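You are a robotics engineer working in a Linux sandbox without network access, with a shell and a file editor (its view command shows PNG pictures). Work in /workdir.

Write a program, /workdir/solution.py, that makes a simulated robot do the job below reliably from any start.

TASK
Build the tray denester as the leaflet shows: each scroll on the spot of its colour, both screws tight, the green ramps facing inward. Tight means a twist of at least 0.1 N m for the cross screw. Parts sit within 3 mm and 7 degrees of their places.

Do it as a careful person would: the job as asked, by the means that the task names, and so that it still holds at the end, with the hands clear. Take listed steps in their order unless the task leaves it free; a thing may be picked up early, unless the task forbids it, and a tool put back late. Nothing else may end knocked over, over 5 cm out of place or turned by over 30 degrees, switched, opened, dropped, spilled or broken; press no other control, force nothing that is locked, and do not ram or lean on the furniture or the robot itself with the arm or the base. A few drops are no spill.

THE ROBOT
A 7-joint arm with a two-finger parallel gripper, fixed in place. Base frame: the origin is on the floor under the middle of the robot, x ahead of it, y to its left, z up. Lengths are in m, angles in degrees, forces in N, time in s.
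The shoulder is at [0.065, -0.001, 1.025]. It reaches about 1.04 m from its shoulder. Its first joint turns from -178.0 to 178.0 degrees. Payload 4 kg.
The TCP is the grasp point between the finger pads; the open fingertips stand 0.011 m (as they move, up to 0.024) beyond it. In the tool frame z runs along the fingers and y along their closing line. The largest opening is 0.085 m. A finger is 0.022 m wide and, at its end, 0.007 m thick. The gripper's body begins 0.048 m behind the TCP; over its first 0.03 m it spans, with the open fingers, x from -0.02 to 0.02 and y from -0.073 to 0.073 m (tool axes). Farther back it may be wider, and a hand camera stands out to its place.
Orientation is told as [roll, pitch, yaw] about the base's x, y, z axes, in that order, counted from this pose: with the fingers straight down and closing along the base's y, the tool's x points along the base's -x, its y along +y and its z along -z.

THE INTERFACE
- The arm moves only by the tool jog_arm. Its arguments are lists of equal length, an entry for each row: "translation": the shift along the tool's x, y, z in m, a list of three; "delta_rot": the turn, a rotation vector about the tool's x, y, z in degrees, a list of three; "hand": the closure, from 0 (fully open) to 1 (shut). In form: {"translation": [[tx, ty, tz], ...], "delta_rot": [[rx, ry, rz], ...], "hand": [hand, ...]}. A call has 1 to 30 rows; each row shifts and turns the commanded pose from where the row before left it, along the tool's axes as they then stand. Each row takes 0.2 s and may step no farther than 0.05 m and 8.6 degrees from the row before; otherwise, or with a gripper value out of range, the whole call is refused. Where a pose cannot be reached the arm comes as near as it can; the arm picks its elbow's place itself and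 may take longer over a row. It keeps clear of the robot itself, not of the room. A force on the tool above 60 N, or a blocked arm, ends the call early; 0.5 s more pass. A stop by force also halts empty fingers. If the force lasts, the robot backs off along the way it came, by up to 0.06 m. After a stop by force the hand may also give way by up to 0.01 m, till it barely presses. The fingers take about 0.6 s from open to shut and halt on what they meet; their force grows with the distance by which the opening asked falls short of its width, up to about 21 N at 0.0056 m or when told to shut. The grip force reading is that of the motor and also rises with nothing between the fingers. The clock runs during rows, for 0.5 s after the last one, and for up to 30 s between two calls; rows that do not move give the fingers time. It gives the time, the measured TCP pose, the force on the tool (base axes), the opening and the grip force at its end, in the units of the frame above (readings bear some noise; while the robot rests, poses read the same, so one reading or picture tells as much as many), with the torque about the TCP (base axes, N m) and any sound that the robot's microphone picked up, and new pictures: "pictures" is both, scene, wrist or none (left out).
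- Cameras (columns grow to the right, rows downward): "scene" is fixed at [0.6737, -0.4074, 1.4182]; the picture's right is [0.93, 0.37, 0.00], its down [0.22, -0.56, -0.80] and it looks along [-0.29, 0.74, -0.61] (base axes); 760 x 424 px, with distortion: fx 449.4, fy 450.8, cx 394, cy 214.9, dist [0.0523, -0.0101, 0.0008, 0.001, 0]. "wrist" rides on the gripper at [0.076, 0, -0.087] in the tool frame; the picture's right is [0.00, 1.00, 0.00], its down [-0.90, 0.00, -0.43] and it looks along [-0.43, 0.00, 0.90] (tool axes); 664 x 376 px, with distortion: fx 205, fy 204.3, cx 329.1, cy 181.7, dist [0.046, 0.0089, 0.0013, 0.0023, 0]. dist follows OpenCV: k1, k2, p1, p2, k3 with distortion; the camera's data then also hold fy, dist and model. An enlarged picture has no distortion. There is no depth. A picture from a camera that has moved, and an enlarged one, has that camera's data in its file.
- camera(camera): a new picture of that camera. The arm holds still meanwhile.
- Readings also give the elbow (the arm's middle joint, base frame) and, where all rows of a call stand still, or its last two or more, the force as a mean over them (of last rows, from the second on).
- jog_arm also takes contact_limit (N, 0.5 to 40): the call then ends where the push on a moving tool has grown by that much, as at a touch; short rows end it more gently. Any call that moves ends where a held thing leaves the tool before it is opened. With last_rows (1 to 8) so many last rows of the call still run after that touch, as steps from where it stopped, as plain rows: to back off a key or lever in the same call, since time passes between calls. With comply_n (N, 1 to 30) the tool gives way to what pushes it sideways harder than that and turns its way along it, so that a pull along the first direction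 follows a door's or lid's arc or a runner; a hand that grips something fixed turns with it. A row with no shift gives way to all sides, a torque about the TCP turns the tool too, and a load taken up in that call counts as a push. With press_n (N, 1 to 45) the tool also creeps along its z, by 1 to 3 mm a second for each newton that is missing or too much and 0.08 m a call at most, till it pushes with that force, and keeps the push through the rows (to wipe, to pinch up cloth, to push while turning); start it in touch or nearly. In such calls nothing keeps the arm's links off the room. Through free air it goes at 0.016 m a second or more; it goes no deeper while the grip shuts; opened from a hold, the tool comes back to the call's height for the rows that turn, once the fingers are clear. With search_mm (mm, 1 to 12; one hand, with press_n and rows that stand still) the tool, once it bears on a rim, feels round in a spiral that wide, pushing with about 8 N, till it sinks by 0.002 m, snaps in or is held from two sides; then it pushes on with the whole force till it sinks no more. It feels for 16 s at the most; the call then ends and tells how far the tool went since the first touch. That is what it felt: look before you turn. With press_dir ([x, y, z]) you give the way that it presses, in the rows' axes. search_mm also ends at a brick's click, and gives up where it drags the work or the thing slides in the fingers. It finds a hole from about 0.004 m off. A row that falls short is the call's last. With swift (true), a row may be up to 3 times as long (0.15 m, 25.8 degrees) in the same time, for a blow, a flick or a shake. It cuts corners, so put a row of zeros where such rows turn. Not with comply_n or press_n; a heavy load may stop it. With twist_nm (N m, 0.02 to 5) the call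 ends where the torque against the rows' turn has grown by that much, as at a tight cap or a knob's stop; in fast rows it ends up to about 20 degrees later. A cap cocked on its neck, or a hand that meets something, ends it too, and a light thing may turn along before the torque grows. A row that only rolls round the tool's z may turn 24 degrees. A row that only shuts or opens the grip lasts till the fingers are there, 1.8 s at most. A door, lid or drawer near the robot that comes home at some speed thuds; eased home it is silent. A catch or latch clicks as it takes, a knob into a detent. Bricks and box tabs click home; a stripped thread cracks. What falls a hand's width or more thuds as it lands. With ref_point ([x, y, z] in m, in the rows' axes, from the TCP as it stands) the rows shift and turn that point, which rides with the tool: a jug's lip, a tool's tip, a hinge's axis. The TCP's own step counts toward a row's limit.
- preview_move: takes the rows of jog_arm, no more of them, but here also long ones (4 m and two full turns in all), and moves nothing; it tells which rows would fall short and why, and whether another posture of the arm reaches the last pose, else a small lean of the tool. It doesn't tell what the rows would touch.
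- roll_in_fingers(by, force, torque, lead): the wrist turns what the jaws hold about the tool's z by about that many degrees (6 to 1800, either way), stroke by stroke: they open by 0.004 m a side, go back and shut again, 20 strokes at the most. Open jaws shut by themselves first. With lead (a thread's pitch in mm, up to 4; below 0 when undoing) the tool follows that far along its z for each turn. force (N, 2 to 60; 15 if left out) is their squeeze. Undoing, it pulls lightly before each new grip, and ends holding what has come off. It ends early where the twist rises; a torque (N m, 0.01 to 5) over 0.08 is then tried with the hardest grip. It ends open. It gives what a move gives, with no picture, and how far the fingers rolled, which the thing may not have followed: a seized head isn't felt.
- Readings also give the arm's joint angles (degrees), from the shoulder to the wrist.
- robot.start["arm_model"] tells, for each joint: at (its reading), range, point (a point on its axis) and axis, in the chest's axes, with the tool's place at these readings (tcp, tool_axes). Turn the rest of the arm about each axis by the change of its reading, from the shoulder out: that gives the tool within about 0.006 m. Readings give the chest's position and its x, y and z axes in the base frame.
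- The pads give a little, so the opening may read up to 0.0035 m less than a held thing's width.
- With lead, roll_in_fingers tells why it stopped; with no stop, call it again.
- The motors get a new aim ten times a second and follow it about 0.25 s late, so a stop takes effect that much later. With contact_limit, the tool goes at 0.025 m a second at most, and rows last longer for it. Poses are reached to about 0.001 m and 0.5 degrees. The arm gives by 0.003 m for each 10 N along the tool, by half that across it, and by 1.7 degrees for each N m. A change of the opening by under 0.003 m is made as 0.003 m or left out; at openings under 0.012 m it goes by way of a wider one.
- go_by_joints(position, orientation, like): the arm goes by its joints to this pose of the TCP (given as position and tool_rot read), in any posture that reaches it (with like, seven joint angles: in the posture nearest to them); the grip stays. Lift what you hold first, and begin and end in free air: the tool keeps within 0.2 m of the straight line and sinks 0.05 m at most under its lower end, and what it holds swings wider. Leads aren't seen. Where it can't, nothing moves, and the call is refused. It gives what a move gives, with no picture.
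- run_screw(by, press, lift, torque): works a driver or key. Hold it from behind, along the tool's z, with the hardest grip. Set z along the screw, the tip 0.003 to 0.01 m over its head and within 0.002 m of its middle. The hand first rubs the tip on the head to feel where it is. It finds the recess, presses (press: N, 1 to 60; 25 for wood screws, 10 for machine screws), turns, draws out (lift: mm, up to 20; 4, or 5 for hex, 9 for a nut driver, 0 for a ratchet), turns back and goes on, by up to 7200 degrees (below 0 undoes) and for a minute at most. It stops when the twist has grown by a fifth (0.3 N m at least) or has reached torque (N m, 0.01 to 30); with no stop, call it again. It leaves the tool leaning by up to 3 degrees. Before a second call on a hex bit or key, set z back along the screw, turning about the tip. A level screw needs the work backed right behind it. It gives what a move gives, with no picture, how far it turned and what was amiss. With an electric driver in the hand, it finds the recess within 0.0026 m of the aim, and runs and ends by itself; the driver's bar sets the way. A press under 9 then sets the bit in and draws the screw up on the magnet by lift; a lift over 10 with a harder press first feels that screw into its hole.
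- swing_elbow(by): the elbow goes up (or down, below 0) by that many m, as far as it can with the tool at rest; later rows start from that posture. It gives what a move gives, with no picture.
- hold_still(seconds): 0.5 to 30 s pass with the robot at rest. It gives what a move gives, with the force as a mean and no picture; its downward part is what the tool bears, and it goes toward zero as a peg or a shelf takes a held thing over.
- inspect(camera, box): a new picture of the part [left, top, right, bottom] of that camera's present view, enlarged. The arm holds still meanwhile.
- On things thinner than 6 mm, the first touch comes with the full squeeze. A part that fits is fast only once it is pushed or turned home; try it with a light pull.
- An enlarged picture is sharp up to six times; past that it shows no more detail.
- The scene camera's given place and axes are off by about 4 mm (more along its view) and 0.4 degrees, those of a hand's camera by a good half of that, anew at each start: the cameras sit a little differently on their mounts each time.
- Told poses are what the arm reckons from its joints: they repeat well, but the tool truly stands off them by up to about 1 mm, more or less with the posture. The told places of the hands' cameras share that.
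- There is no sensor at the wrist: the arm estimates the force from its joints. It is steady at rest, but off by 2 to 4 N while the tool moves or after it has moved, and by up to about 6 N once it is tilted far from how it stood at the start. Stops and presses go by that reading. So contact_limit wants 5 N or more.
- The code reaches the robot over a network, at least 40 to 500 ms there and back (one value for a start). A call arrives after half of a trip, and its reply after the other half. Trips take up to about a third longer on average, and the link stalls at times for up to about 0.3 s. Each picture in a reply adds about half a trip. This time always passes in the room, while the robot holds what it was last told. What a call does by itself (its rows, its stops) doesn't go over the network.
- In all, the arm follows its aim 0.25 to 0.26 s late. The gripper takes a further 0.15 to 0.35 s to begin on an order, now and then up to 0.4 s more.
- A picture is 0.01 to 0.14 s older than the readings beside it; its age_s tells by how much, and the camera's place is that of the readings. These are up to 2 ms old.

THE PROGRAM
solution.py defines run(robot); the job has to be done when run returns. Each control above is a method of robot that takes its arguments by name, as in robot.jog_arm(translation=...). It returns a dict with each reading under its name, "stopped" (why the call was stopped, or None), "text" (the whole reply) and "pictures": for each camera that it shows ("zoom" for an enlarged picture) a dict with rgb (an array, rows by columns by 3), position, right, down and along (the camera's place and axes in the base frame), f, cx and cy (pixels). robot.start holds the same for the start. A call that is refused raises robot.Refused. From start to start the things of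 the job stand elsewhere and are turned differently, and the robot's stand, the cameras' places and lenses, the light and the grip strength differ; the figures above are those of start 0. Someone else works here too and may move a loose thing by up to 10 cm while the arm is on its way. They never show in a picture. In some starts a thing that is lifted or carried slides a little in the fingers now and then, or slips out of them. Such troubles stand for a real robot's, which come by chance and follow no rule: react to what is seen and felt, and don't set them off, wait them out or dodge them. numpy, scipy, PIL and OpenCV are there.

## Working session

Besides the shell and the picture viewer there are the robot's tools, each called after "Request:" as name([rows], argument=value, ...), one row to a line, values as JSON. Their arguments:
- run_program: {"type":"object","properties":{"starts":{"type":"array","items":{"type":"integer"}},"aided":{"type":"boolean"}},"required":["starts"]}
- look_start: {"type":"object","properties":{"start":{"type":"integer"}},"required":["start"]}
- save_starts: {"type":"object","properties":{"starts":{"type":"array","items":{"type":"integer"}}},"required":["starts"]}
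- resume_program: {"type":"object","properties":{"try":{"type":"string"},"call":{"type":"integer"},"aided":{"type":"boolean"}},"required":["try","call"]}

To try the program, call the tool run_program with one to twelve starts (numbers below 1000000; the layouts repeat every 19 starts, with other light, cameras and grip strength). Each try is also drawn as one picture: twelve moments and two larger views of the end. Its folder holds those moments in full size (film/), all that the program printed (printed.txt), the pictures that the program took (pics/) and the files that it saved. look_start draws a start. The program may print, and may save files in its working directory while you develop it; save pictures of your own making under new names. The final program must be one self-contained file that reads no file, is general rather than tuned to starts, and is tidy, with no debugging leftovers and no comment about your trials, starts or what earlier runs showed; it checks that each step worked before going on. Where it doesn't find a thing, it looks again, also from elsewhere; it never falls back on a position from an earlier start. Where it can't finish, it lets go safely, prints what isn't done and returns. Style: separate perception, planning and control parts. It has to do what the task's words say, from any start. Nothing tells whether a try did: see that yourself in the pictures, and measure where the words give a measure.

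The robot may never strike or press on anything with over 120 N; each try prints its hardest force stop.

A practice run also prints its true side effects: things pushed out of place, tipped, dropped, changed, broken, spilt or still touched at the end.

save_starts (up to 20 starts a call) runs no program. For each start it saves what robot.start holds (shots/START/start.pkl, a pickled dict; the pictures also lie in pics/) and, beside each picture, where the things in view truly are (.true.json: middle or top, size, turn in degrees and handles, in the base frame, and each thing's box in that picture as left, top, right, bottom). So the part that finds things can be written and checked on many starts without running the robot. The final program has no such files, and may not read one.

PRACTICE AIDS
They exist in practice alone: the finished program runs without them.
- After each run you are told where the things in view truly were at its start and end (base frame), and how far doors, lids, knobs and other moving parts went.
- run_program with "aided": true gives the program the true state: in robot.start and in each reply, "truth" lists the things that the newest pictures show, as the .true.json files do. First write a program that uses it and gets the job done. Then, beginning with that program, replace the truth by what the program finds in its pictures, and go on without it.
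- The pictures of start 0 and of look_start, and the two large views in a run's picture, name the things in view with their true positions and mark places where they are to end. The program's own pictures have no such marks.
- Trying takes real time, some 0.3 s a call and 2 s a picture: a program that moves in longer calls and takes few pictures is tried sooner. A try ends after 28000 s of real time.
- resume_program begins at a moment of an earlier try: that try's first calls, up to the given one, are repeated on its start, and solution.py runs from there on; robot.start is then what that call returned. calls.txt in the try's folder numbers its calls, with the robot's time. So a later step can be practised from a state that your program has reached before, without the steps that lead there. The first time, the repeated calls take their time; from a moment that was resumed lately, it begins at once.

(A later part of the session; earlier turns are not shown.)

```bash
cd /workdir; cat src/c_perception.py
```

```text
# ======================================================================================
# Perception
# ======================================================================================

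# Hue (from, to), saturation (from, to), brightness (from, to).
COLOURS = {
    "blue": (200, 250, 0.40, 1.0, 0.10, 1.0),
    "yellow": (34, 66, 0.60, 1.0, 0.20, 1.0),
    "green": (95, 165, 0.40, 1.0, 0.10, 1.0),
    "red": (340, 372, 0.50, 1.0, 0.15, 1.0),
    "tan": (15, 70, 0.17, 0.60, 0.15, 1.0),
    "dark": (0, 360, 0.0, 0.50, 0.0, 0.27),
}


def sight_lines(edges, eye):
    return edges[:, None, :3] + (eye - edges[:, None, :3]) * np.geomspace(0.003, 0.9, 70)[:, None]


class View:
    """A picture with its camera's pose: the told one, or that of `mount` on the hand at `tool`."""

    def __init__(self, picture, tool=None, mount=None, opening=0.0):
        if tool is None:
            axes = np.column_stack([picture[name] for name in ("right", "down", "along")])
            self.camera = rigid(Rotation.from_matrix(axes).as_matrix(), 1000 * np.array(picture["position"]))
        else:
            self.camera = tool @ mount
        self.rgb = np.asarray(picture["rgb"], np.float32) / 255
        self.focal = np.array([picture["f"], picture.get("fy", picture["f"])])
        self.middle = np.array([picture["cx"], picture["cy"]])
        self.lens = picture.get("dist")
        self.size = np.array(self.rgb.shape[1::-1])
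        self.tool, self.opening = tool, opening
        self.screens = []  # shapes, with their poses, that may hide what is looked for
        self.fields, self.masks = {}, {}
        self.blot = np.zeros(self.rgb.shape[:2], np.float32)  # where the edges of known things were taken out

    def pixels(self, points):
        """Where points, given in the camera's frame, show."""
        depth = np.maximum(points[..., 2], 1e-3)
        a, b = np.clip(points[..., 0] / depth, -5, 5), np.clip(points[..., 1] / depth, -5, 5)
        if self.lens is not None:
            k1, k2, p1, p2, k3 = self.lens
            r = a * a + b * b
            gain = np.maximum(1 + r * (k1 + r * (k2 + r * k3)), 0.7)
            a, b = (a * gain + 2 * p1 * a * b + p2 * (r + 2 * a * a),
                    b * gain + 2 * p2 * a * b + p1 * (r + 2 * b * b))
        return np.stack([a, b], -1) * self.focal + self.middle

    def project(self, points):
        return self.pixels(carry(inverse(self.camera), points))

    def inside(self, pixels, margin=0):
        return ((pixels >= margin) & (pixels <= self.size - 1 - margin)).all(-1)

    @cached_property
    def lab(self):
        lab = cv2.cvtColor(self.rgb, cv2.COLOR_RGB2Lab) * np.float32([1, 1.5, 1.5])
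        return cv2.GaussianBlur(lab, (0, 0), 1.0)

    @cached_property
    def slopes(self):
        return [cv2.Sobel(self.lab, -1, *order, scale=0.25) for order in ((1, 0), (0, 1))]

    @cached_property
    def grain(self):
        """The contrast from which on an edge counts."""
        return max(1.5, 2.5 * float(np.median(length(self.slopes[0], axis=2))))

    @cached_property
    def hsv(self):
        """Hue, saturation and brightness, with the colour cast taken out."""
        rgb = cv2.GaussianBlur(self.rgb, (0, 0), 0.7)
        top, bottom = rgb.max(2), rgb.min(2)
        grey = rgb[(bottom > 0.7 * top) & (top > 0.2) & (top < 0.9)]
        if len(grey) > 1000:
            rgb = rgb / np.median(grey / grey.mean(1, keepdims=True), axis=0)
        return np.moveaxis(cv2.cvtColor(np.clip(rgb, 0, 1), cv2.COLOR_RGB2HSV), -1, 0)

    def mask(self, colour):
        """Where a colour shows; "glint" stands for the many small contrasts on shiny metal."""
        if colour == "glint":
            return np.float32(np.hypot(*(slope[..., 0] for slope in self.slopes)) > 1.5 * self.grain)
        if colour not in self.masks:
            hue, saturation, value = self.hsv
            h0, h1, s0, s1, v0, v1 = COLOURS[colour]
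            self.masks[colour] = np.float32(((hue - h0) % 360 <= h1 - h0) & (saturation >= s0) & (saturation <= s1)
                                            & (value >= v0) & (value <= v1))
        return self.masks[colour]

    def without(self, bodies):
        """A copy from which the edges of known things and the leaflet's print are taken out."""
        view, sheet = copy(self), np.zeros_like(self.blot)
        view.blot, view.fields, view.grain = np.zeros_like(self.blot), {}, self.grain
        for shape, pose in bodies:
            relative = inverse(self.camera) @ pose
            if shape is LEAFLET:
                points = carry(relative, LEAFLET_FACE)
                if (points[:, 2] > 30).any():
                    cv2.fillConvexPoly(sheet, cv2.convexHull(np.int32(self.pixels(points[points[:, 2] > 30]))), 1)
            elif len(edges := self.visible_edges(Shape(shape.matter, shape.marks), relative)):
                ends = [self.pixels(carry(relative, edges[:, :3] + far * edges[:, 3:])) for far in (-2.5, 2.5)]
                width = 1 + int(2.5 * np.median(self.scale(relative, edges)))
                cv2.polylines(view.blot, np.int32(np.stack(ends, 1).round()), False, 1, width)
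        view.slopes = [slope * ((1 - view.blot) * (1 - sheet))[..., None] for slope in self.slopes]
        return view

    def visible_edges(self, shape, relative):
        """The edges that show of a shape whose pose in the camera's frame is `relative`."""
        eye = inverse(relative)[:3, 3]
        edges = shape.edges(eye)
        edges = edges[self.inside(self.pixels(carry(relative, edges[:, :3])), 4)]
        rays = sight_lines(edges, eye)
        hidden = shape.contains(rays).any(1)
        rays = carry(self.camera @ relative, rays)
        for screen, pose in self.screens:
            hidden |= screen.contains(carry(inverse(pose), rays)).any(1)
        if self.tool is not None:
            hidden |= (finger_gap(carry(inverse(self.tool), rays), self.opening) < 0).any(1)
        return edges[~hidden]

    def traces(self, edges, relative):
        """The pixels of edges and the directions across them."""
        here = self.pixels(carry(relative, edges[:, :3]))
        along = unit(self.pixels(carry(relative, edges[:, :3] + 0.1 * edges[:, 3:])) - here)
        return here, along[..., ::-1] * [1, -1]

    def nearest_edges(self, here, across, reach):
        """How far across from each pixel the picture has an edge, and whether it has one."""
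        steps = np.arange(-np.ceil(reach) - 1.5, np.ceil(reach) + 1.6, 0.5)
        along = across[:, ::-1] * [1, -1]
        spots = (here[:, None, None] + across[:, None, None] * steps[:, None, None]
                 + along[:, None, None] * np.array([-1.5, 0, 1.5])[:, None])
        profile = np.stack([map_coordinates(self.lab[..., k], [spots[..., 1], spots[..., 0]], order=1,
                                            mode="nearest").mean(2) for k in range(3)], -1)
        contrast = length(profile[:, 4:] - profile[:, :-4], axis=2)
        before, peak, after, steps = contrast[:, :-2], contrast[:, 1:-1], contrast[:, 2:], steps[3:-3]
        merit = np.sqrt(peak) * np.exp(-(steps / reach) ** 2)
        merit *= (peak >= before) & (peak > after) & (peak > self.grain)
        best = np.arange(len(here)), merit.argmax(1)
        fine = 0.25 * (before - after) / np.minimum(before + after - 2 * peak, -1e-6)
        return (steps + fine)[best], merit[best] > 0

    def scale(self, relative, edges):
        """Pixels to a mm at these edges."""
        return self.focal[0] / np.maximum(carry(relative, edges[:, :3])[:, 2], 20)

    def support(self, shape, pose, slack=0.45):
        """The share of a shape's edges that the picture bears out."""
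        relative = inverse(self.camera) @ pose
        edges = self.visible_edges(shape, relative)
        if len(edges) < 12:
            return 0.0
        tolerance = np.maximum(1.0, slack * self.scale(relative, edges))
        here, across = self.traces(edges, relative)
        offset, found = self.nearest_edges(here, across, tolerance.mean() + 0.5)
        slope_x, slope_y = (cv2.remap(s, np.float32(here + across * offset[:, None])[None], None, cv2.INTER_LINEAR)[0]
                            for s in self.slopes)
        crosswise = length(slope_x * across[:, :1] + slope_y * across[:, 1:], axis=1)
        lengthwise = length(slope_x * across[:, 1:] - slope_y * across[:, :1], axis=1)
        return float(np.mean(found & (abs(offset) < tolerance) & (crosswise > 1.7 * lengthwise)))

    def grain_field(self, blur, point):
        """The doubled direction across the picture's edges, blurred by so many mm at a point."""
        sigma = max(0.7, round(2 * blur * self.scale(inverse(self.camera), point[None])[0]) / 2)
        if sigma not in self.fields:
            gx, gy = self.slopes
            xx, yy, xy = (gx * gx).sum(2), (gy * gy).sum(2), (gx * gy).sum(2)
            weight = 1 / (xx + yy + (2 * self.grain) ** 2)
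            self.fields[sigma] = cv2.GaussianBlur(np.dstack([(xx - yy) * weight, 2 * xy * weight]), (0, 0), sigma)
        return self.fields[sigma]

    def agreement(self, edges, trials, field):
        """How well edges, at each of many poses, run with a field of the picture's edges."""
        scores = []
        for batch in np.array_split(trials, 1 + len(trials) // 2000):
            here, across = self.traces(edges[::1 + len(edges) // 160], inverse(self.camera) @ batch)
            found = cv2.remap(field, np.float32(here), None, cv2.INTER_LINEAR)
            nx, ny = across[..., 0], across[..., 1]
            scores.append((found[..., 0] * (nx * nx - ny * ny) + found[..., 1] * 2 * nx * ny).mean(1))
        return np.concatenate(scores)

    def rank(self, shape, pose, trials, blur):
        """The poses among `trials`, all near `pose`, by how well their edges meet the picture's."""
        edges = self.visible_edges(shape, inverse(self.camera) @ pose)
        if len(edges) < 12:
            return trials
        field = self.grain_field(blur, carry(pose, edges[:, :3]).mean(0))
        return trials[np.argsort(-self.agreement(edges, trials, field))]

    def sample(self, image, points):
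        return cv2.remap(image, np.float32(self.project(points)), None, cv2.INTER_LINEAR)


def adjust(views, shape, relatives, spread, reaches):
    """Fits values so that a shape's edges meet those of the views.

    `relatives(values)` gives the shape's pose in each camera's frame, `spread` how far each value
    may be from zero, and `reaches` how far (mm) edges are looked for in each round.
    """
    spread = np.maximum(spread, 1e-4)
    values = np.zeros(len(spread))
    for reach in reaches:
        matches = []
        for view, relative in zip(views, relatives(values)):
            edges = view.visible_edges(shape, relative)
            if len(edges) < 12:
                return values
            scale = view.scale(relative, edges)
            here, across = view.traces(edges, relative)
            offset, found = view.nearest_edges(here, across, max(1.5, reach * np.median(scale)))
            matches.append((edges[found, :3], (here + across * offset[:, None])[found],
                            (across / scale[:, None])[found]))

        def misfit(trial):
            return np.concatenate([((view.pixels(carry(relative, points)) - target) * across).sum(1)
                                   for view, relative, (points, target, across)
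                                   in zip(views, relatives(trial), matches)])

        error = misfit(values)
        slope = np.column_stack([(misfit(values + 0.01 * step) - error) / 0.01 for step in np.eye(len(values))])
        change = np.zeros(len(values))
        for _ in range(6):
            weight = 1 / (1 + ((error + slope @ change) / (0.3 * reach)) ** 2) / 0.5 ** 2
            change = -np.linalg.solve(slope.T * weight @ slope + np.diag(spread ** -2),
                                      slope.T * weight @ error + values / spread ** 2)
        values += change
    return values


def fit(view, shape, guess, spread, search=(), frame=None):
    """The pose near `guess` at which a shape meets the picture, and the support for it.

    `spread` and `search` are shifts and turns along the axes of `frame` (the shape's own if left
    out): how freely the fit may move, and the values that are tried first.
    """
    frame = guess if frame is None else frame
    own = inverse(frame) @ guess
    starts = [frame]
    if len(search):
        step = max(1.0, min(np.diff(np.unique(search[0])), default=1.0))
        ranked = view.rank(shape, guess, frame @ twist(list(product(*search))) @ own, 0.5 * step)
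        probe, starts = shape.outline[::1 + len(shape.outline) // 12], []
        for trial in ranked[:300]:
            if len(starts) < 3 and all(length(carry(trial, probe) - carry(start @ own, probe), axis=1).max() > 2.5 * step
                                       for start in starts):
                starts.append(trial @ inverse(own))
    results = []
    for start in starts:
        seen = inverse(view.camera) @ start
        values = adjust([view], shape, lambda v: [seen @ twist(v) @ own], spread, (2.0, 1.2, 0.8, 0.6))
        pose = start @ twist(values) @ own
        results.append((pose, view.support(shape, pose)))
    return max(results, key=lambda result: result[1])


def fit_held(view, kind, guess, play):
    """The pose of a part that was at `guess` between the pads and may have slid down there, and the support for it."""
    def weighed(pose, support):
        if kind.colour:
            inside = carry(pose, np.vstack(kind.astray.tint[1])[:, :3])[None]
            seen = view.inside(view.project(inside))
            support *= min(1.0, 0.15 + view.sample(view.mask(kind.colour), inside)[seen].sum() / max(seen.sum(), 1))
        return pose, support

    pads = view.tool @ at(z=14)
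    pose, support = weighed(*fit(view, kind.whole, guess, play, frame=pads))
    if support < 0.85:
        pads = pads @ turn(y=np.degrees(np.arctan2(-pads[2, 0], -pads[2, 2])))
        search, needed = (span(1, 1), [0], span(6, 1), [0], span(9, 1), [0]), support + 0.12
        for pitch, far in product((0, -18, 18), (3, 15, 27)):
            slid = pads @ turn(y=pitch) @ at(z=far) @ inverse(pads) @ guess
            other, other_support = weighed(*fit(view, kind.whole, slid, (0.3, 0.7, 2, 0.7, 3, 0.7), search, pads))
            if other_support > needed + 0.003 * abs(pitch):
                pose, support, needed = other, other_support, other_support
    return pose, support


def spot(view, pattern, around, radius, yaws, cell=3.0):
    """The likeliest places of a colour pattern on the level of the pose `around`, with scores.

    A pattern lists (colour, height, patches); a patch is (x, y, half length, half width, weight).
    """
    extent = max(np.hypot(abs(x) + a, abs(y) + b) for *_, patches in pattern for x, y, a, b, _ in patches)
    near = np.arange(-np.ceil(extent / cell), np.ceil(extent / cell) + 1) * cell
    wide = np.arange(-np.ceil((radius + extent) / cell), np.ceil((radius + extent) / cell) + 1) * cell
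    ground = np.stack(np.meshgrid(wide, wide, [0.0]), -1)[:, :, 0] + around[:3, 3]
    layers = [view.sample(view.mask(colour), ground + height * UP) for colour, height, _ in pattern]
    grid = np.stack(np.meshgrid(near, near, [0.0]), -1)[:, :, 0]
    best, best_yaw = np.zeros(ground.shape[:2]), np.zeros(ground.shape[:2])
    for yaw in yaws:
        local, score = carry(at(yaw=-yaw), grid), 1.0
        for layer, (_, _, patches) in zip(layers, pattern):
            kernel = 0.0
            for x, y, a, b, weight in patches:
                cover = np.clip((np.array([a, b]) - abs(local[..., :2] - (x, y))) / cell + 0.5, 0, 1).prod(-1)
                kernel = kernel + weight * cover / cover.sum()
            response = cv2.filter2D(layer, -1, np.float32(kernel), borderType=cv2.BORDER_CONSTANT)
            score = score * np.maximum(response, 0.02) ** (1 / len(pattern))
        best_yaw[score > best] = yaw
        best = np.maximum(best, score)
    best[length(ground - around[:3, 3], axis=2) > radius] = 0
    found = []
    while len(found) < 3 and best.max() > 0.2:
        k = np.unravel_index(best.argmax(), best.shape)
        found.append((at(*ground[k], best_yaw[k]), best[k]))
        best[length(ground - ground[k], axis=2) < 0.6 * extent] = 0
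    return found


def sight(view, holder, pattern, around, radius):
    """The spot at which a holder shows in a picture of the hand's camera, or None."""
    yaws = range(0, 360, 4) if holder.pose is None else yaw_of(holder.pose) + np.array(span(72, 4))
    search = span(12, 2), span(12, 2), [0], [0], [0], span(6, 1.5)
    best, needed = None, 0.55
    for (level, _), way in product(spot(view, pattern, around, radius, yaws), holder.ways):
        level = level @ at(yaw=way)
        pose, support = fit(view, holder.shape, level @ holder.lie, (6, 6, 0.01, 0.01, 0.01, 4), search, level)
        if support > needed and view.inside(view.project(carry(pose, holder.shape.outline))).mean() > 0.6:
            best, needed = pose @ inverse(holder.lie), support
    return best


def find_leaflet(views, bench):
    """The pose, behind the middle of the bench, at which a white sheet stands out best along its foot and sides."""
    trials = bench @ at(40, 190) @ twist(list(product(span(160, 8), span(96, 8), [0], [0], [0], span(30, 3))))
    foot = np.linspace(-200, 200, 30)[:, None] * (1, 0, 0)
    side = np.linspace(0.05, 0.95, 12)[:, None] * LEAFLET_SLOPE
    inside = np.vstack([foot + 0.02 * LEAFLET_SLOPE, side + (203, 0, 0), side - (203, 0, 0)])
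    outside = np.vstack([foot - (0, 10, 0), side + (220, 0, 0), side - (220, 0, 0)])
    score = 0
    for view in views:
        lighter, darker = (view.sample(view.lab[..., 0], carry(trials, points)) for points in (inside, outside))
        score = score + (np.clip(lighter - darker, -10, 15) * (darker > 20)).sum(1)
    return trials[score.argmax()]


def has_colour(view, kind, pose):
    """Whether a part that is thought to be at `pose` shows in its own colour there."""
    if not kind.colour:
        return True
    pixels = view.project(carry(pose, kind.shape.outline))
    pixels = np.int32(pixels[view.inside(pixels)])
    wide = cv2.dilate(view.mask(kind.colour), np.ones((7, 7)))
    return len(pixels) > 0 and wide[pixels[:, 1], pixels[:, 0]].mean() > 0.4


def capped(field):
    """A field of edges in which all clear edges count the same."""
    return field / np.maximum(length(field, axis=2, keepdims=True), 0.5)


def core_of(shape):
    """Some points well inside a shape."""
    offsets = some(shape.surface, 40) - shape.middle
    return shape.middle + np.sign(offsets) * np.maximum(abs(offsets) - 4, 0)


def sweep(view, tint, grid, levels, blur):
    """What a view shows at each point of a stack of grids: edges in eight directions, and a tint."""
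    field = capped(view.grain_field(blur, grid.mean((0, 1)) + 30 * UP))
    layers = np.dstack([field, view.mask(tint[0]) - 0.5 if tint else 0 * field[..., 0]])
    stack = np.array([view.sample(100 * layers, grid + level * UP) for level in levels])
    weights = [(np.cos(angle), np.sin(angle), 0) for angle in np.arange(8) * np.pi / 4] + [(0, 0, 2)]
    return [np.int16(stack @ np.float32(weight)) for weight in weights]


def hunt(views, kind, point, radius, relief):
    """Poses in which a part may lie within `radius` of a point, the likeliest first."""
    astray, shape, cell = kind.astray, kind.astray.likenesses[0], kind.astray.cell
    margin = length(shape.outline - shape.middle, axis=1).max() + 2 * cell
    wide, high = int(2 * radius / cell), int((95 if kind is FRAMES else 52) / cell)
    steps = np.arange(wide + 2 * margin / cell + 1) * cell - radius - margin
    grid = np.stack(np.meshgrid(steps + point[0], steps + point[1], [BENCH_HEIGHT - 2 * cell]), -1)[:, :, 0]
    levels = np.arange(high + margin / cell + 1) * 2 * cell
    stacks = [sweep(view, astray.tint, grid, levels, 0.6 * cell) for view in views]
    ground, core = relief.height(grid) - grid[..., 2], core_of(shape)

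    def cells(pose, points):
        return np.round((carry(pose, points[:, :3]) + (margin, margin, 0)) / (cell, cell, 2 * cell)).astype(int)

    found = []
    for attitude in astray.attitudes:
        pose, score = shape.resting(attitude), np.zeros((high, wide, wide), np.int16)
        for view, stack in zip(views, stacks):
            relative = inverse(view.camera) @ at(*point[:2], BENCH_HEIGHT + 20) @ pose
            eye = inverse(relative)[:3, 3]
            edges = some(shape.edges(eye), 150)
            edges = some(edges[~shape.contains(sight_lines(edges, eye)[:, ::2]).any(1)], 50)
            across = view.traces(edges, relative)[1]
            probes = list(zip(np.round(np.arctan2(across[:, 1], across[:, 0]) * 8 / np.pi).astype(int) % 8,
                              cells(pose, edges)))
            if astray.tint:
                probes += [(8, place) for place in cells(pose, some(np.vstack(astray.tint[1]), 20))]
            for layer, (x, y, z) in probes:
                score += stack[layer][z:z + high, y:y + wide, x:x + wide]
        lowest = np.max([ground[y:y + wide, x:x + wide] - levels[z + 1] for x, y, z in cells(pose, core)], axis=0)
        sunk = levels[:high, None, None] < lowest
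        sunk[1] &= carry(pose, core)[:, 2].max() > 20  # what lies flat on the bench may reach under the base
        score[sunk] = 0
        for _ in range(3):
            z, y, x = np.unravel_index(score.argmax(), score.shape)
            found.append((score[z, y, x], at(*grid[y, x] + (margin, margin, levels[z])) @ pose))
            near = int(20 / cell)
            score[:, max(y - near, 0):y + near, max(x - near, 0):x + near] = 0
    poses = np.array([pose for _, pose in sorted(found, key=lambda item: -item[0])])
    features = np.c_[(poses[:, :3, :3] * astray.extent).reshape(-1, 9), carry(poses, shape.middle[None])[:, 0]]
    return list(poses[thinned(features, 5 * cell)])


def merits(views, shape, tint, trials, blur):
    """How well views bear out a shape at each of some poses that are near the first; 1 is the most."""
    total, counts = 0.0, []
    for view in views:
        edges = view.visible_edges(shape, inverse(view.camera) @ trials[0])
        if len(edges) >= 20:
            score = view.agreement(edges, trials, capped(view.grain_field(blur, trials[0, :3, 3])))
            score += 0.3 * view.sample(view.blot, carry(trials, some(edges, 40)[:, :3])).mean(1)
            if tint:
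                inside = carry(trials, some(np.vstack(tint[1]), 40)[:, :3])
                score = 0.7 * score + 0.3 * (2 * view.sample(view.mask(tint[0]), inside).mean(1) - 1)
            total = total + len(edges) * score
            counts.append(len(edges))
    if len(counts) < 2:
        return np.zeros(len(trials))
    return total / max(sum(counts), 0.35 * len(views) * len(shape.edges(np.array([300.0, 0, 300]))))


def polish(views, astray, pose, play=None):
    """The merit of that pose near this one which views bear out best for a part, and the pose.

    With `play`, the part stands in a niche: it can only shift and tilt a little about its foot.
    """
    levers = np.sqrt(np.sum(np.square(astray.extent)) - np.square(astray.extent))
    cell = min(astray.cell, 4)
    spread = cell * np.r_[1, 1, 1, np.degrees(1 / np.maximum(levers, 4))]
    pivot, tint = at(*astray.likenesses[0].middle), astray.tint
    if play is not None:
        spread, pivot, tint = np.array([1, 1, 0, 3 * play[3], 3 * play[4], play[5]]), at(), None
    dice, results = np.random.default_rng(0), []
    for shape in astray.likenesses:
        for share in (1.5, 1, 1, 0.6, 0.6, 0.4, 0.3):
            changes = np.vstack([np.zeros(6), dice.normal(size=(250, 6)) * spread * share])
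            trials = pose @ pivot @ twist(changes) @ inverse(pivot)
            scores = merits(views, shape, tint, trials, cell * (0.6 if share > 0.5 else 0.3))
            pose = trials[scores.argmax()]
        results.append(scores.max())
    return np.mean(results), pose


def recognise(views, kind, point, radius, relief, niches):
    """The merits and poses in which a part may lie near a point, the best first.

    It rests on the relief and can't reach into it, unless it is at one of the poses in `niches`.
    """
    astray, found = kind.astray, []
    for view in views:
        view.screens = [(relief, np.eye(4))]
    for niche in niches:
        if length((niche[:3, 3] - point)[:2]) < radius:
            merit, pose = polish(views, astray, niche, kind.play)
            if length(pose[:2, 3] - niche[:2, 3]) < 4 and any(has_colour(view, kind, pose) for view in views):
                found.append((merit, pose))
    views = [view.without(relief.bodies) for view in views]
    for guess in hunt(views, kind, point, radius, relief)[:40]:
        merit, pose = polish(views, astray, guess)
        if relief.admits(carry(pose, core_of(kind.whole)), 3) and astray.tilt(pose) < 42:
            floating = relief.headroom(carry(pose, kind.whole.surface), 2) > 7
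            found.append((merit + astray.faint - 0.15 * floating, pose))
    return sorted(found, key=lambda item: -item[0])


def with_spin(views, kind, pose):
    """An upright scroll's pose, turned to where the end of its coil makes a step in its outline."""
    rings = np.array([circle(0, 0, 29.9, radius, radius / 57.2)[:, :3] for radius in (16.8, 17.3, 17.8)])
    way, best, needed = kind.shape.solids[-1].way, 0, 0.25
    for view in views:
        seen = fit(view, kind.shape, pose, (1, 1, 0.01, 0.01, 0.01, 0.01))[0]
        tint = np.median(view.sample(view.lab, carry(seen, rings * (0.65, 0.65, 1.14))), axis=(0, 1))[1:]
        cover = np.clip(view.sample(view.lab, carry(seen, rings))[..., 1:] @ tint / (tint @ tint), 0, 0.8).mean(0)
        step = np.mean([np.roll(cover, way * k) - np.roll(cover, -way * k) for k in range(1, 11)], axis=0)
        if step.max() > needed:
            best, needed = step.argmax() * 360 / len(step), step.max()
    return pose @ at(yaw=best)


def calibrate(views, guess, mount):
    """The base's pose and the camera's pose on the hand, from views of the bare base."""
    search = span(9, 1.5), span(9, 1.5), span(9, 3), [0], [0], span(4, 1)
    probe = BASE.outline[::25]
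    fits = [fit(view, BASE, guess, (5, 5, 5, 0.5, 0.5, 3), search) for view in views]
    if min(support for _, support in fits) < 0.45:
        raise Trouble("the base doesn't show clearly")
    spread = np.array([4, 4, 5, 0.4, 0.4, 0.4, 20, 20, 20, 0.01, 0.01, 10])

    def misfit(values):
        on_hand, base = mount @ twist(values[:6]), guess @ twist(values[6:])
        return np.r_[np.ravel([carry(view.tool @ on_hand @ inverse(view.camera) @ pose, probe) - carry(base, probe)
                               for view, (pose, _) in zip(views, fits)]), values / spread]

    values = least_squares(misfit, np.zeros(12)).x
    return refine(views, guess @ twist(values[6:]), mount @ twist(values[:6]), 5.0)


def refine(views, base, mount, height_play):
    """The same, from values that are nearly right; the base's height moves by about `height_play`.

    In each view the hand may stand a little off its told place.
    """
    def relatives(values):
        return [inverse(view.tool @ at(*off) @ mount @ twist(values[:6])) @ base @ twist(values[6:12])
                for view, off in zip(views, values[12:].reshape(-1, 3))]

    spread = (2, 2, 5, 0.5, 0.5, 0.5, 2, 2, height_play, 0.001, 0.001, 1) + (0.5, 0.5, 0.5) * len(views)
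    values = adjust(views, BASE, relatives, spread, (1.5, 1.0, 0.7, 0.6))
    return base @ twist(values[6:12]), mount @ twist(values[:6])


class Eyes:
    """Takes the pictures."""

    def __init__(self, arm):
        self.arm, self.wide = arm, View(arm.reading["pictures"]["wrist"])
        self.mount = inverse(arm.pose) @ self.wide.camera

    def scene(self):
        return View(self.arm.picture("scene"))

    def wrist(self, shape=None, pose=None, margin=8):
        """A view from the hand, enlarged to show a shape at a pose if these are given."""
        frame = None
        if shape is not None:
            points = carry(inverse(self.arm.pose @ self.mount) @ pose, shape.outline)
            size = self.wide.size
            pixels = np.clip(self.wide.pixels(points), 0, size)
            needed = np.ptp(pixels, axis=0) + 2 * margin * self.wide.focal / max(points[:, 2].mean(), 50)
            half = size / 2 * max((needed / size).max(), 1 / 6)
            if half[0] < 0.45 * size[0]:
                middle = np.clip((pixels.min(0) + pixels.max(0)) / 2, half, size - half)
                frame = np.r_[middle - half, middle + half].tolist()
        return View(self.arm.picture("wrist", frame), self.arm.pose, self.mount, self.arm.opening)
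```

```bash
cd /workdir; cat src/d_planning.py
```

```text
# ======================================================================================
# Planning
# ======================================================================================

SHOULDER = np.array([60.0, 0.0, 1025.0])
UPPER_ARM, FOREARM = 420.8, 314.3
WRIST = 309.0          # from the TCP back to the wrist's middle
REACH = 728.0          # from the shoulder to the wrist's middle
EASY_REACH = 716.0
CLEAR_HEIGHT = BENCH_HEIGHT + 214
HOVER = 70.0
CLEARANCE = 7.0        # a part is carried this low, so that a slip does it no harm
APPROACH_GAP = 13.0    # how much wider than a part the fingers come down
NARROW_GAP = 6.0       # the same where there is little room
RELEASE_GAP = 9.0
NEVER = 1000.0         # the cost of what can't be done


def wrist_of(tool):
    return tool[:3, 3] - WRIST * tool[:3, 2] - SHOULDER


def stretch(tool):
    x, y, z = wrist_of(tool)
    return np.hypot(np.hypot(x, y) - 5, z)


def lean_and_heading(tool):
    """A hand's orientation as a turn about the upright, followed by a lean about a level axis."""
    lean = unit(np.cross(-UP, tool[:3, 2])) * angle_between(-UP, tool[:3, 2])
    return lean, yaw_of(inverse(turn(*lean)) @ tool @ DOWN)


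def roll_of(tool):
    """About where the last joint stands."""
    return wrapped(180 - bearing(wrist_of(tool)) + lean_and_heading(tool)[1])


def wrist_joints(tool):
    """How far the last three joints are turned, with the elbow straight up."""
    wrist = wrist_of(tool)
    side, far = unit(np.cross(UP, wrist)), length(wrist)
    drop = np.arccos(np.clip((far ** 2 + FOREARM ** 2 - UPPER_ARM ** 2) / (2 * far * FOREARM), -1, 1))
    forearm = np.cos(drop) * unit(wrist) + np.sin(drop) * np.cross(side, unit(wrist))
    hinge = np.cross(forearm, tool[:3, 2])
    return angle_between(side, hinge), angle_between(forearm, tool[:3, 2]), angle_between(hinge, -tool[:3, 1])


def strain(tool, rise, may_flip):
    """How awkward it is for the arm to come down by `rise` to a pose; a nearly straight wrist may flip over there."""
    near, far = sorted((stretch(tool), stretch(raised(tool, rise))))
    swivel, bend, roll = wrist_joints(tool)
    if may_flip and swivel > 95 and bend < 60:
        swivel, roll = 95, 180 - roll
    roll = max(roll, abs(roll_of(tool)))
    excess = np.maximum([2 * (far - EASY_REACH), roll - 125, swivel - 65, bend - 105, 35 - bend], 0)
    return 0.5 * excess.sum() + 0.03 * roll + NEVER * (far > REACH or near < 330 or roll > 165 or bend > 116 or swivel > 95)


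def within_reach(tool):
    """The pose, drawn toward the robot as far as it has to be."""
    x, y, z = wrist_of(tool)
    excess = np.hypot(x, y) - 5 - np.sqrt(max(REACH ** 2 - z ** 2, 0))
    return at(*-max(excess, 0) * unit(np.array([x, y]))) @ tool


def route(start, goal, step, roll=None):
    """Poses on the straight way to a goal. With `roll`, where the last joint stands, it turns as that joint can."""
    (lean_0, heading_0), (lean_1, heading_1) = lean_and_heading(start), lean_and_heading(goal)
    rough = 0 if roll is None else roll_of(goal) - roll + wrapped(bearing(wrist_of(goal)) - bearing(wrist_of(start)))
    sweep = rough + wrapped(heading_1 - heading_0 - rough)
    shift = goal[:3, 3] - start[:3, 3]
    count = int(max(length(shift) / step, np.hypot(length(lean_1 - lean_0), sweep) / 7.5)) + 1
    return [at(*start[:3, 3] + share * shift) @ turn(*lean_0 + share * (lean_1 - lean_0))
            @ at(yaw=heading_0 + share * sweep) @ DOWN for share in np.arange(1, count + 1) / count]


def joined(corners, step):
    """Poses within reach on the straight ways from each corner to the next."""
    return [within_reach(pose) for a, b in zip(corners, corners[1:]) for pose in route(a, b, step)]


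def share_turned(points, ends, stretch_turned):
    """How much of its turn a thing has made at points between two ends, if it turns along a stretch (0 to 1) of the way."""
    behind, ahead = (length(points[:, :2] - end[:2], axis=1) + 1e-6 for end in ends)
    return np.interp(behind / (behind + ahead), stretch_turned, (0, 1))


def has_slid(before, after):
    """Whether a part sits clearly otherwise in the fingers than before."""
    return (abs(untwist(at(z=-14) @ after @ inverse(before) @ at(z=14))) > (2.5, 2.5, 2, 4, 4, 4)).any()


def sunk(part, tool, opening):
    """How low a part that has given way may hang in the fingers; the frame swings down once they are on its faces."""
    pose, pads = tool @ part.held, (tool @ at(z=14))[:3, 3]
    if part.kind is FRAMES and part.firm and opening < 15:
        aside = tool[:3, 1] * np.sign(part.held[1, 3])
        pose = turned_about(pads, 90 * np.cross(UP, aside), pose)
    return inverse(tool) @ raised(pose, -20)


def look_pose(point, distance=330.0):
    """A pose from which the hand's camera has a point well in view, leaning only if it is far."""
    outward = at(*point, bearing(point - SHOULDER) + 180) @ DOWN
    for lean in range(0, 41, 5):
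        tool = outward @ turn(y=lean) @ at(-25, 0, 87 - distance)
        if stretch(tool) < EASY_REACH:
            break
    return within_reach(tool)


def home_posture(tool):
    """A pose high up and near the robot on a hand's side of it, and the arm's usual joint angles there."""
    side = bearing(tool[:3, 3] - SHOULDER)
    return at(*SHOULDER, side) @ at(440, 0, 50, 180) @ DOWN, [side, 20, 0, 85, 0, 75, 0]


def survey_poses(point):
    """Poses from which the hand's camera sees a point from three sides."""
    above = at(*point[:2], max(CLEAR_HEIGHT, point[2] + 100), bearing(point - SHOULDER) + 180)
    return [above @ at(yaw=yaw) @ DOWN @ at(x=60) for yaw in (-115, 0, 115)]


def search_points(point, radius):
    """A point, and points round it that are far enough from the robot, for views of this radius."""
    point = np.r_[point[:2], BENCH_HEIGHT + 30]
    ring = [point + 1.6 * radius * at(yaw=bearing(point - SHOULDER) + yaw)[:3, 0] for yaw in (0, 60, -60, 120, -120, 180)]
    return [point] + [other for other in ring if length((other - SHOULDER)[:2]) > 300]


def easiest(options, burden):
    """The one of (cost, option) pairs that costs least with its burden, and that sum."""
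    best, least = None, NEVER
    for cost, option in sorted(options, key=lambda pair: pair[0]):
        if cost < least:
            cost += burden(option)
            if cost < least:
                best, least = option, cost
    return best, least


def slant_of(held):
    """By how much the held driver points aside from the fingers, away from the hand's camera."""
    return np.degrees(np.arctan2(held[0, 2], -held[2, 2]))


def pivot_of(held):
    """The point of the held driver's axis that lies between the pads."""
    tip, axis = held[:3, 3], held[:3, 2]
    return tip + axis * ((13 * UP - tip) @ axis)


def pivot_poses(base, held, slant):
    """The hand's poses that swing the driver between the pads to a slant, its tip against a slot's wall.

    The first two lead down into the base's opening and the last one leads off the wall.
    """
    pivot = pivot_of(held)
    side, arm_length = np.sign(slant_of(held) - slant), length(pivot - held[:3, 3]) - 7

    def pose(angle, back=0.0):
        tip_way = turn(y=-angle / 3)[:3, :3] @ -UP
        point = np.array([side * (SLOT_WALL - 3 - back), 0, 8]) - arm_length * tip_way
        return base @ at(*point) @ DOWN @ turn(y=2 * angle / 3) @ at(*-pivot)

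    angles = np.linspace(slant_of(held), slant, 3 + int(abs(slant_of(held) - slant) / 4))
    return [raised(pose(angles[0], 20), 55), pose(angles[0], 20)] + [pose(a) for a in angles] + [pose(slant, 12)]


def driving_frame(point, yaw, tip):
    """A frame at a point whose z leads up to the wrist: upright, or leaning just enough to reach."""
    outward = unit((point - SHOULDER) * [1, 1, 0])
    for lean in np.arange(0, 6, 0.5):
        frame = at(*point) @ turn(*lean * np.cross(outward, UP)) @ at(yaw=yaw)
        if stretch(driving_pose(frame, tip, 14)) < REACH - 3:
            break
    return frame


def driving_pose(frame, tip, height, yaw=0.0):
    """The hand's pose with both its wrist and the driver's tip on the z axis of a frame."""
    aligned = turn(*np.degrees(np.cross(unit(tip + WRIST * UP), UP)))
    return frame @ at(z=height, yaw=yaw) @ DOWN @ aligned @ at(*-tip)


class Workplace:
    """What is known of where things are."""

    def __init__(self):
        self.base = self.leaflet = None
        self.parts, self.driver = parts_list(), driver_part()
        self.holders = list(dict.fromkeys(part.holder for part in self.parts + [self.driver]))
        self.stage = self.holders[0]  # the flat board, on which parts are laid to be gripped anew
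        self.failed = []              # the hand's poses at which something went wrong

    def pose_of(self, part):
        return self.base @ part.seat if part.placed else part.holder.pose @ part.rest

    def relief(self, *left_out):
        holders = [holder for holder in self.holders if holder.pose is not None]
        parts = [part for part in self.parts + [self.driver] if part.placed or part.at_rest and part.holder in holders]
        return Relief([(shape, pose) for shape, pose in ((BASE, self.base), (LEAFLET, self.leaflet)) if pose is not None]
                      + [(holder.body, holder.pose) for holder in holders if holder.body and holder not in left_out]
                      + [(part.kind.whole, self.pose_of(part)) for part in parts if part not in left_out], BENCH_HEIGHT)

    def niches(self, part):
        """The poses in which a part reaches into other things: the empty seats and holes for its kind."""
        like = [other for other in self.parts if other.kind is part.kind]
        depths = (0, -2.5, -5) if part.kind is SCREWS else (0,)
        return ([raised(self.base @ other.seat, depth) for other in like if not other.placed for depth in depths]
                + [other.holder.pose @ other.rest for other in like if not other.at_rest])

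    def homes(self, part):
        """The poses, with costs, in which a part can go back into its holder or into a like part's empty place."""
        places = [other.rest for other in self.parts + [self.driver] if other.kind is part.kind and not other.at_rest]
        lies = [(0.03 * abs(way), at(yaw=way)) for way in part.kind.astray.ways]
        if part.kind is FRAMES and not part.firm:
            lies += [(0.5 * tilt, at(yaw=way) @ FRAME.resting(turn(*tilt * axis)))
                     for way, tilt, axis in product((0, 180), (25, 40, 55), np.r_[np.eye(3)[:2], -np.eye(3)[:2]])]
        return [(cost, part.holder.pose @ place @ lie) for place, (cost, lie) in product(places, lies)]


@dataclass(eq=False)
class Grip:
    """The hand at `tool` closes from `opening` to `width` on a part, which then sits in it as `held`."""
    tool: np.ndarray
    held: np.ndarray
    width: float
    opening: float


class Planner:
    """Chooses grips and ways among the things of a workplace, as they stand."""

    def __init__(self, workplace, *left_out):
        self.workplace, self.relief = workplace, workplace.relief(*left_out)

    def way(self, start, goal, roll, opening):
        """Poses on the way of the empty hand, high up."""
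        track = [start] + route(start, goal, 30, roll)
        poses = self.skimming(track, hand_points(round(opening)), 15, CLEAR_HEIGHT - FINGERTIP)
        return joined([start, poses[0]] + poses + [poses[-1], goal], 45)

    def low_way(self, start, goal, roll, opening, part):
        """The legs of the way on which a held part has the least far to fall; each climb ends a leg."""
        body = carry(part.held, part.kind.whole.surface)
        points, middle = np.vstack([hand_points(round(opening)), body]), body.mean(0)
        points -= 0.03 * length(np.cross(points, start[2, :3]), axis=1)[:, None] * start[2, :3]  # what juts out droops
        ends = carry(np.array([start, goal]), middle[None])[:, 0]
        turns = [start] + route(start, goal, length((goal - start)[:3, 3]) / 200 + 1e-3, roll)
        turns = np.array([rigid(pose[:3, :3], -pose[:3, :3] @ middle) for pose in turns])
        options = [(*self.valley(ends, turns, stretch_turned, points, body), stretch_turned)
                   for stretch_turned in ((0, 1), (0.45, 1), (0, 0.55))]
        _, path, stretch_turned = min(options, key=lambda option: option[0] + 300 * (1 - np.ptp(option[2])))
        passed = np.r_[0, np.cumsum(length(np.diff(path, axis=0), axis=1) + 1e-6)]
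        swing = sum(length(untwist(inverse(a) @ b)[3:]) for a, b in zip(turns, turns[1:]))
        marks = np.linspace(0, passed[-1], 2 + int(max(passed[-1] / 7, swing / 4)))
        places = np.column_stack([np.interp(marks, passed, column) for column in path.T])
        shares = np.sort(share_turned(places, ends, stretch_turned)) if passed[-1] > 60 else marks / marks[-1]
        poses = [at(*place, BENCH_HEIGHT) @ turns[round(share * (len(turns) - 1))] for place, share in zip(places, shares)]
        poses = self.skimming(poses, points, CLEARANCE)
        rises = np.r_[99, np.diff(carry(np.array(poses), middle[None])[:, 0, 2]), 99]
        legs, last = [[]], start
        for k, pose in enumerate(poses + [goal]):
            if k % 2 == 0 or k >= len(poses) or abs(rises[k:k + 2]).max() > 1.5:
                legs[-1], last = legs[-1] + joined([last, pose], 20), pose
            if 4 < k < len(poses) - 4 and rises[k] > 5 and rises[k + 1:k + 4].max() < 5:
                legs.append([])
        return legs

    def valley(self, ends, turns, stretch_turned, points, body):
        """The path in x and y of a carried body's middle that keeps it lowest over what is under it, with its cost.

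        `points` are those of the hand and the body; `turns` bring them about that middle along a stretch of the way.
        """
        low, high = ends.min(0) - 130, ends.max(0) + 130
        cells = np.array(list(product(np.arange(low[0], high[0], 10), np.arange(low[1], high[1], 10), [0.0])))
        stages, prices = np.round(12 * share_turned(cells, ends, stretch_turned)), np.zeros(len(cells))
        for stage in np.unique(stages):
            chosen, pose = stages == stage, turns[round(stage / 12 * (len(turns) - 1))]
            places, around, under = cells[chosen][:, None], carry(pose, points[::2]), carry(pose, some(body, 60))
            heights = (self.relief.height(places + around, 12) - around[:, 2]).max(1) + CLEARANCE
            ground = self.relief.height(places + under)
            fall = heights + under[:, 2].min() - ground.mean(1) + ground.std(1)
            cells[chosen, 2] = heights
            far = length(cells[chosen] + wrist_of(pose), axis=1)
            prices[chosen] = 1 + np.minimum(fall / 12, 4.5) ** 2 + 30 * ((far > REACH) | (far < 340))
        toward_edge = np.maximum(np.ptp(body, axis=0)[:2].max() / 2 - 120 - carry(inverse(self.workplace.base), cells)[:, 1], 0)
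        first, last = cKDTree(cells[:, :2]).query(ends[:, :2])[1]
        cost, path = cheapest_path(cells, prices + (toward_edge / 25) ** 2, first, last, 15)
        path = np.pad(np.vstack([ends[:1], path[1:-1], ends[1:]])[:, :2], ((6, 6), (0, 0)), "reflect", reflect_type="odd")
        return cost, gaussian_filter1d(path, 1.3, axis=0)[6:-6]

    def skimming(self, poses, points, clearance, floor=0.0):
        """Poses, raised till points of the tool's frame pass over the relief by a clearance, and over a floor."""
        heights = np.array([pose[2, 3] for pose in poses])
        for _ in range(2):
            moved = [carry(within_reach(raised(pose, height - pose[2, 3])), points) for pose, height in zip(poses, heights)]
            heights += [max(clearance - self.relief.headroom(there, 5), floor - there[:, 2].min(), 0) for there in moved]
        heights = grey_closing(maximum_filter1d(heights, 3), 3)
        return [raised(pose, height - pose[2, 3]) for pose, height in zip(poses, heights)]

    def lack(self, tool, *openings):
        """By how much the hand has to be raised from a pose to touch nothing."""
        return max(0, 1.5 - min(self.relief.headroom(carry(tool, hand_points(round(opening))), 2) for opening in openings))

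    def has_room(self, tool, opening):
        """Whether the hand can get to a pose and open there."""
        return strain(tool, 20, True) < NEVER and self.lack(tool, opening, opening + RELEASE_GAP) < 4

    def burden(self, tool, rise, opening, may_flip=False):
        """How awkward, how cramped and how doubtful it is for the hand to come down by `rise` to a pose."""
        cost = strain(tool, rise, may_flip)
        if cost >= NEVER:
            return cost
        near = self.relief.points[length(self.relief.points - tool[:3, 3], axis=1) < 220]
        gap = min(hand_gap(carry(inverse(raised(tool, height)), near), opening).min(initial=99)
                  for height in (0, 15, 30, 50, 70))
        failures = sum(length(untwist(inverse(tool) @ other)) < 20 for other in self.workplace.failed)
        return cost + 4 * max(5 - gap, 0) + 30 * failures

    def seating(self, part, held):
        """The easiest of the poses in which a held part fits its seat, and its burden."""
        kind, seat = part.kind, self.workplace.base @ part.seat
        return easiest([(0, seat @ at(yaw=spin)) for spin in kind.spins],
                       lambda pose: self.burden(pose @ inverse(held), kind.depth + 15, kind.width + RELEASE_GAP))

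    def upright_grip(self, part, pose):
        """The grip that is easiest both for taking a part that stands upright and for seating it, or None."""
        kind, options = part.kind, []
        for (hand, cost), gap in product(kind.grips, (APPROACH_GAP, NARROW_GAP)):
            lack = self.lack(pose @ hand, kind.width + gap, kind.width)
            tool = raised(pose @ hand, lack)
            if lack < kind.astray.shallower and angle_between(pose[:3, 2], UP) < 8:
                options.append((cost + 2 * lack + 3 * (APPROACH_GAP - gap),
                                Grip(tool, inverse(tool) @ pose, kind.width, kind.width + gap)))
        return easiest(options, lambda grip: self.burden(grip.tool, HOVER, grip.opening) + self.seating(part, grip.held)[1])[0]

    def driver_grip(self, pose):
        """A grip across the handle of the driver that lies on the bench, with the hand's camera over its butt, or None."""
        opening, options, ground = DRIVER_WIDTH + APPROACH_GAP, [], pose @ inverse(DRIVER_LYING)
        if ground[2, 3] > BENCH_HEIGHT + 6 or angle_between(ground[:3, 2], UP) > 8:
            return None
        tips = np.array([(11 * i, (opening / 2 + 7) * j, 23.3) for i, j in CORNERS])
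        for roll, pitch in product(span(21, 3), span(24, 6)):
            hand = at(z=16.2) @ DOWN @ turn(x=roll) @ turn(y=pitch)
            pad = max(10, (2.5 - carry(hand, tips)[:, 2].min()) / -hand[2, 2])
            tool = ground @ hand @ at(z=-pad)
            if pad < 19 and self.lack(tool, opening) < 3:
                options.append((0.3 * np.hypot(roll, pitch) + pad, Grip(tool, inverse(tool) @ pose, DRIVER_WIDTH, opening)))
        return easiest(options, lambda grip: self.burden(grip.tool, 40, opening))[0]

    def loose_grips(self, kind, pose, pinches, rolls=(0,)):
        """The grips, with costs, that the hand has room for on a part in any pose.

        They close along a line that is off level by one of `rolls`; the pads turn the part to it.
        """
        found, pose = [], kind.astray.righted(pose)
        for (frame, width, pinch_cost), roll in product(pinches, rolls):
            point, line = (pose @ frame)[:3, 3], (pose @ frame)[:3, 1]
            tilt, across = 90 - angle_between(line, UP) - roll, unit(np.cross(UP, line))
            taken = turned_about(point, tilt * across, pose)
            if kind.astray.round and pose[2, 2] < 0.7:
                taken = taken @ at(yaw=yaw_of(frame))
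            body, upright = carry(taken, kind.whole.surface[::3]), at(*point) @ turn(*-roll * across)
            ways = product((APPROACH_GAP, NARROW_GAP), (-90, 90), span(63, 9), span(10.5, 3.5))
            for gap, side, pitch, shift in ways if abs(tilt) < 35 else ():
                opening = width + gap + (0 if kind.astray.round else 0.3) * abs(tilt)
                tool = upright @ at(yaw=bearing(line) + side) @ at(x=shift) @ DOWN @ turn(y=pitch) @ at(z=-12)
                tool = raised(tool, max(self.lack(tool, opening, width) - 1, 0))
                x, _, z = carry(inverse(tool), point[None])[0]
                bite = min(11 - abs(x), 23.3 - z)
                if bite >= 2 and hand_gap(carry(inverse(tool), body), 85).min() > 2:
                    cost = pinch_cost + 0.3 * (abs(tilt) + abs(roll)) + APPROACH_GAP - gap + 0.005 * pitch ** 2 + 40 / bite
                    found.append((cost + self.burden(tool, 40, opening), Grip(tool, inverse(tool) @ taken, width, opening)))
        return [(cost, grip) for cost, grip in found if cost < NEVER]

    def setting(self, grip, goals, above, slack=0.0):
        """The easiest of the goals over which, by `above`, a gripped part can be let go, and its burden.

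        With `slack`, the hand may come that much nearer to things than is planned for.
        """
        def burden(goal):
            tool, opening = raised(goal, above) @ inverse(grip.held), grip.width + RELEASE_GAP
            lean = angle_between(tool[:3, 2], -UP)
            if lean > 66 + slack or stretch(tool) > REACH or self.lack(raised(tool, slack), opening, grip.width) > 0.5:
                return NEVER
            return 0.005 * lean ** 2 + self.burden(tool, 40, opening, True)

        return easiest(goals, burden)

    def homing(self, part, grips):
        """The easiest of the grips with which a part goes back to its holder, and that burden."""
        homes, above = self.workplace.homes(part), part.kind.astray.fall
        upright = [(cost, grip) for cost, grip in grips
                   if angle_between((homes[0][1] @ inverse(grip.held))[:3, 2], -UP) < 66]
        return easiest(upright, lambda grip: self.setting(grip, homes, above)[1])

    def layings(self, part):
        """The poses, with costs, in which a part can lie on the flat board to be gripped anew."""
        kind, board, found = part.kind, self.workplace.stage.pose, []
        for (rank, lie), x, y, yaw in product(enumerate(kind.astray.lays), (99, 33, -33), (-35, 20), range(0, 360, 30)):
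            pose = board @ at(x, y, 20, yaw) @ kind.whole.resting(lie)
            if self.relief.headroom(carry(pose, kind.whole.surface), 12) > -1:
                found.append((10 * rank + 0.05 * abs(x) + 0.1 * abs(y) + 15 * abs(pose[:3, 2] @ board[:3, 1]), pose))
        return found

    def retrieval(self, part, pose):
        """How to take a stray part, and the pose in which to lay it down if that grip can't take it home."""
        kind = part.kind
        grips = self.loose_grips(kind, pose, kind.astray.pinches, span(20, 10) if kind is DRIVERS else (0,))
        grips = grips or self.loose_grips(kind, pose, kind.astray.pinches, (-8, 8, -16, 16))
        grip, _ = self.homing(part, grips)
        if grip is not None:
            return grip, None
        layings = self.layings(part)
        for _ in range(8):
            grip, _ = easiest(grips, lambda grip: self.setting(grip, layings, 0, 3)[1])
            if grip is None:
                break
            goal, _ = self.setting(grip, layings, 0, 3)
            if self.homing(part, self.loose_grips(kind, goal, kind.astray.pinches[:2]))[0] is not None:
                return grip, goal
            layings = [(cost, other) for cost, other in layings if not np.allclose(other[:3, :3], goal[:3, :3])]
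        return None, None

    def freeing(self, part, grip):
        """Poses of the hand that draw a gripped part out from under the base's plate, if it reaches in there."""
        body = carry(grip.held, part.kind.whole.surface[::2])
        if self.relief.headroom(carry(grip.tool, body)) < -8:
            moves = product(span(80, 8), span(80, 8), (1, 14, 28), span(45, 15))
            for *shift, yaw in sorted(moves, key=length):
                goal = at(*shift) @ turned_about(grip.tool[:3, 3], (0, 0, yaw), grip.tool)
                if self.relief.headroom(carry(goal, body), 3) > -2 and stretch(goal) < REACH:
                    way = route(grip.tool, goal, 3)
                    if all(self.relief.admits(carry(pose, body), 4) and self.lack(pose, grip.width) < 1 for pose in way):
                        return way
        return []

    def dragging(self, part, pose):
        """Where the shut fingers press on a part that they can't grip, and where they draw it to, or None."""
        body = carry(pose, part.kind.whole.surface)
        top, axis = body[body[:, 2] > body[:, 2].max() - 2].mean(0), pose[:3, np.argmax(part.kind.astray.extent)]
        options = []
        for way, yaw in product(range(0, 360, 30), ROUND):
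            toward = at(yaw=way)[:3, 0]
            tool = at(*top + 3 * toward + FINGERTIP * UP, yaw) @ DOWN
            end = at(*30 * toward) @ tool
            if min(self.relief.headroom(body + far * toward) for far in (10, 20, 30)) > -3:
                there = body + 30 * toward
                crowding = np.mean(self.relief.height(there, 20) > there[:, 2] + 2)
                cost = 60 * crowding + 15 * abs(axis @ toward) - 10 * toward @ self.workplace.base[:3, 1]
                options.append((30 + cost + NEVER * (self.lack(tool, 0) + self.lack(end, 0) > 0), (tool, end)))
        return easiest(options, lambda option: self.burden(option[0], 40, 0))[0]
```

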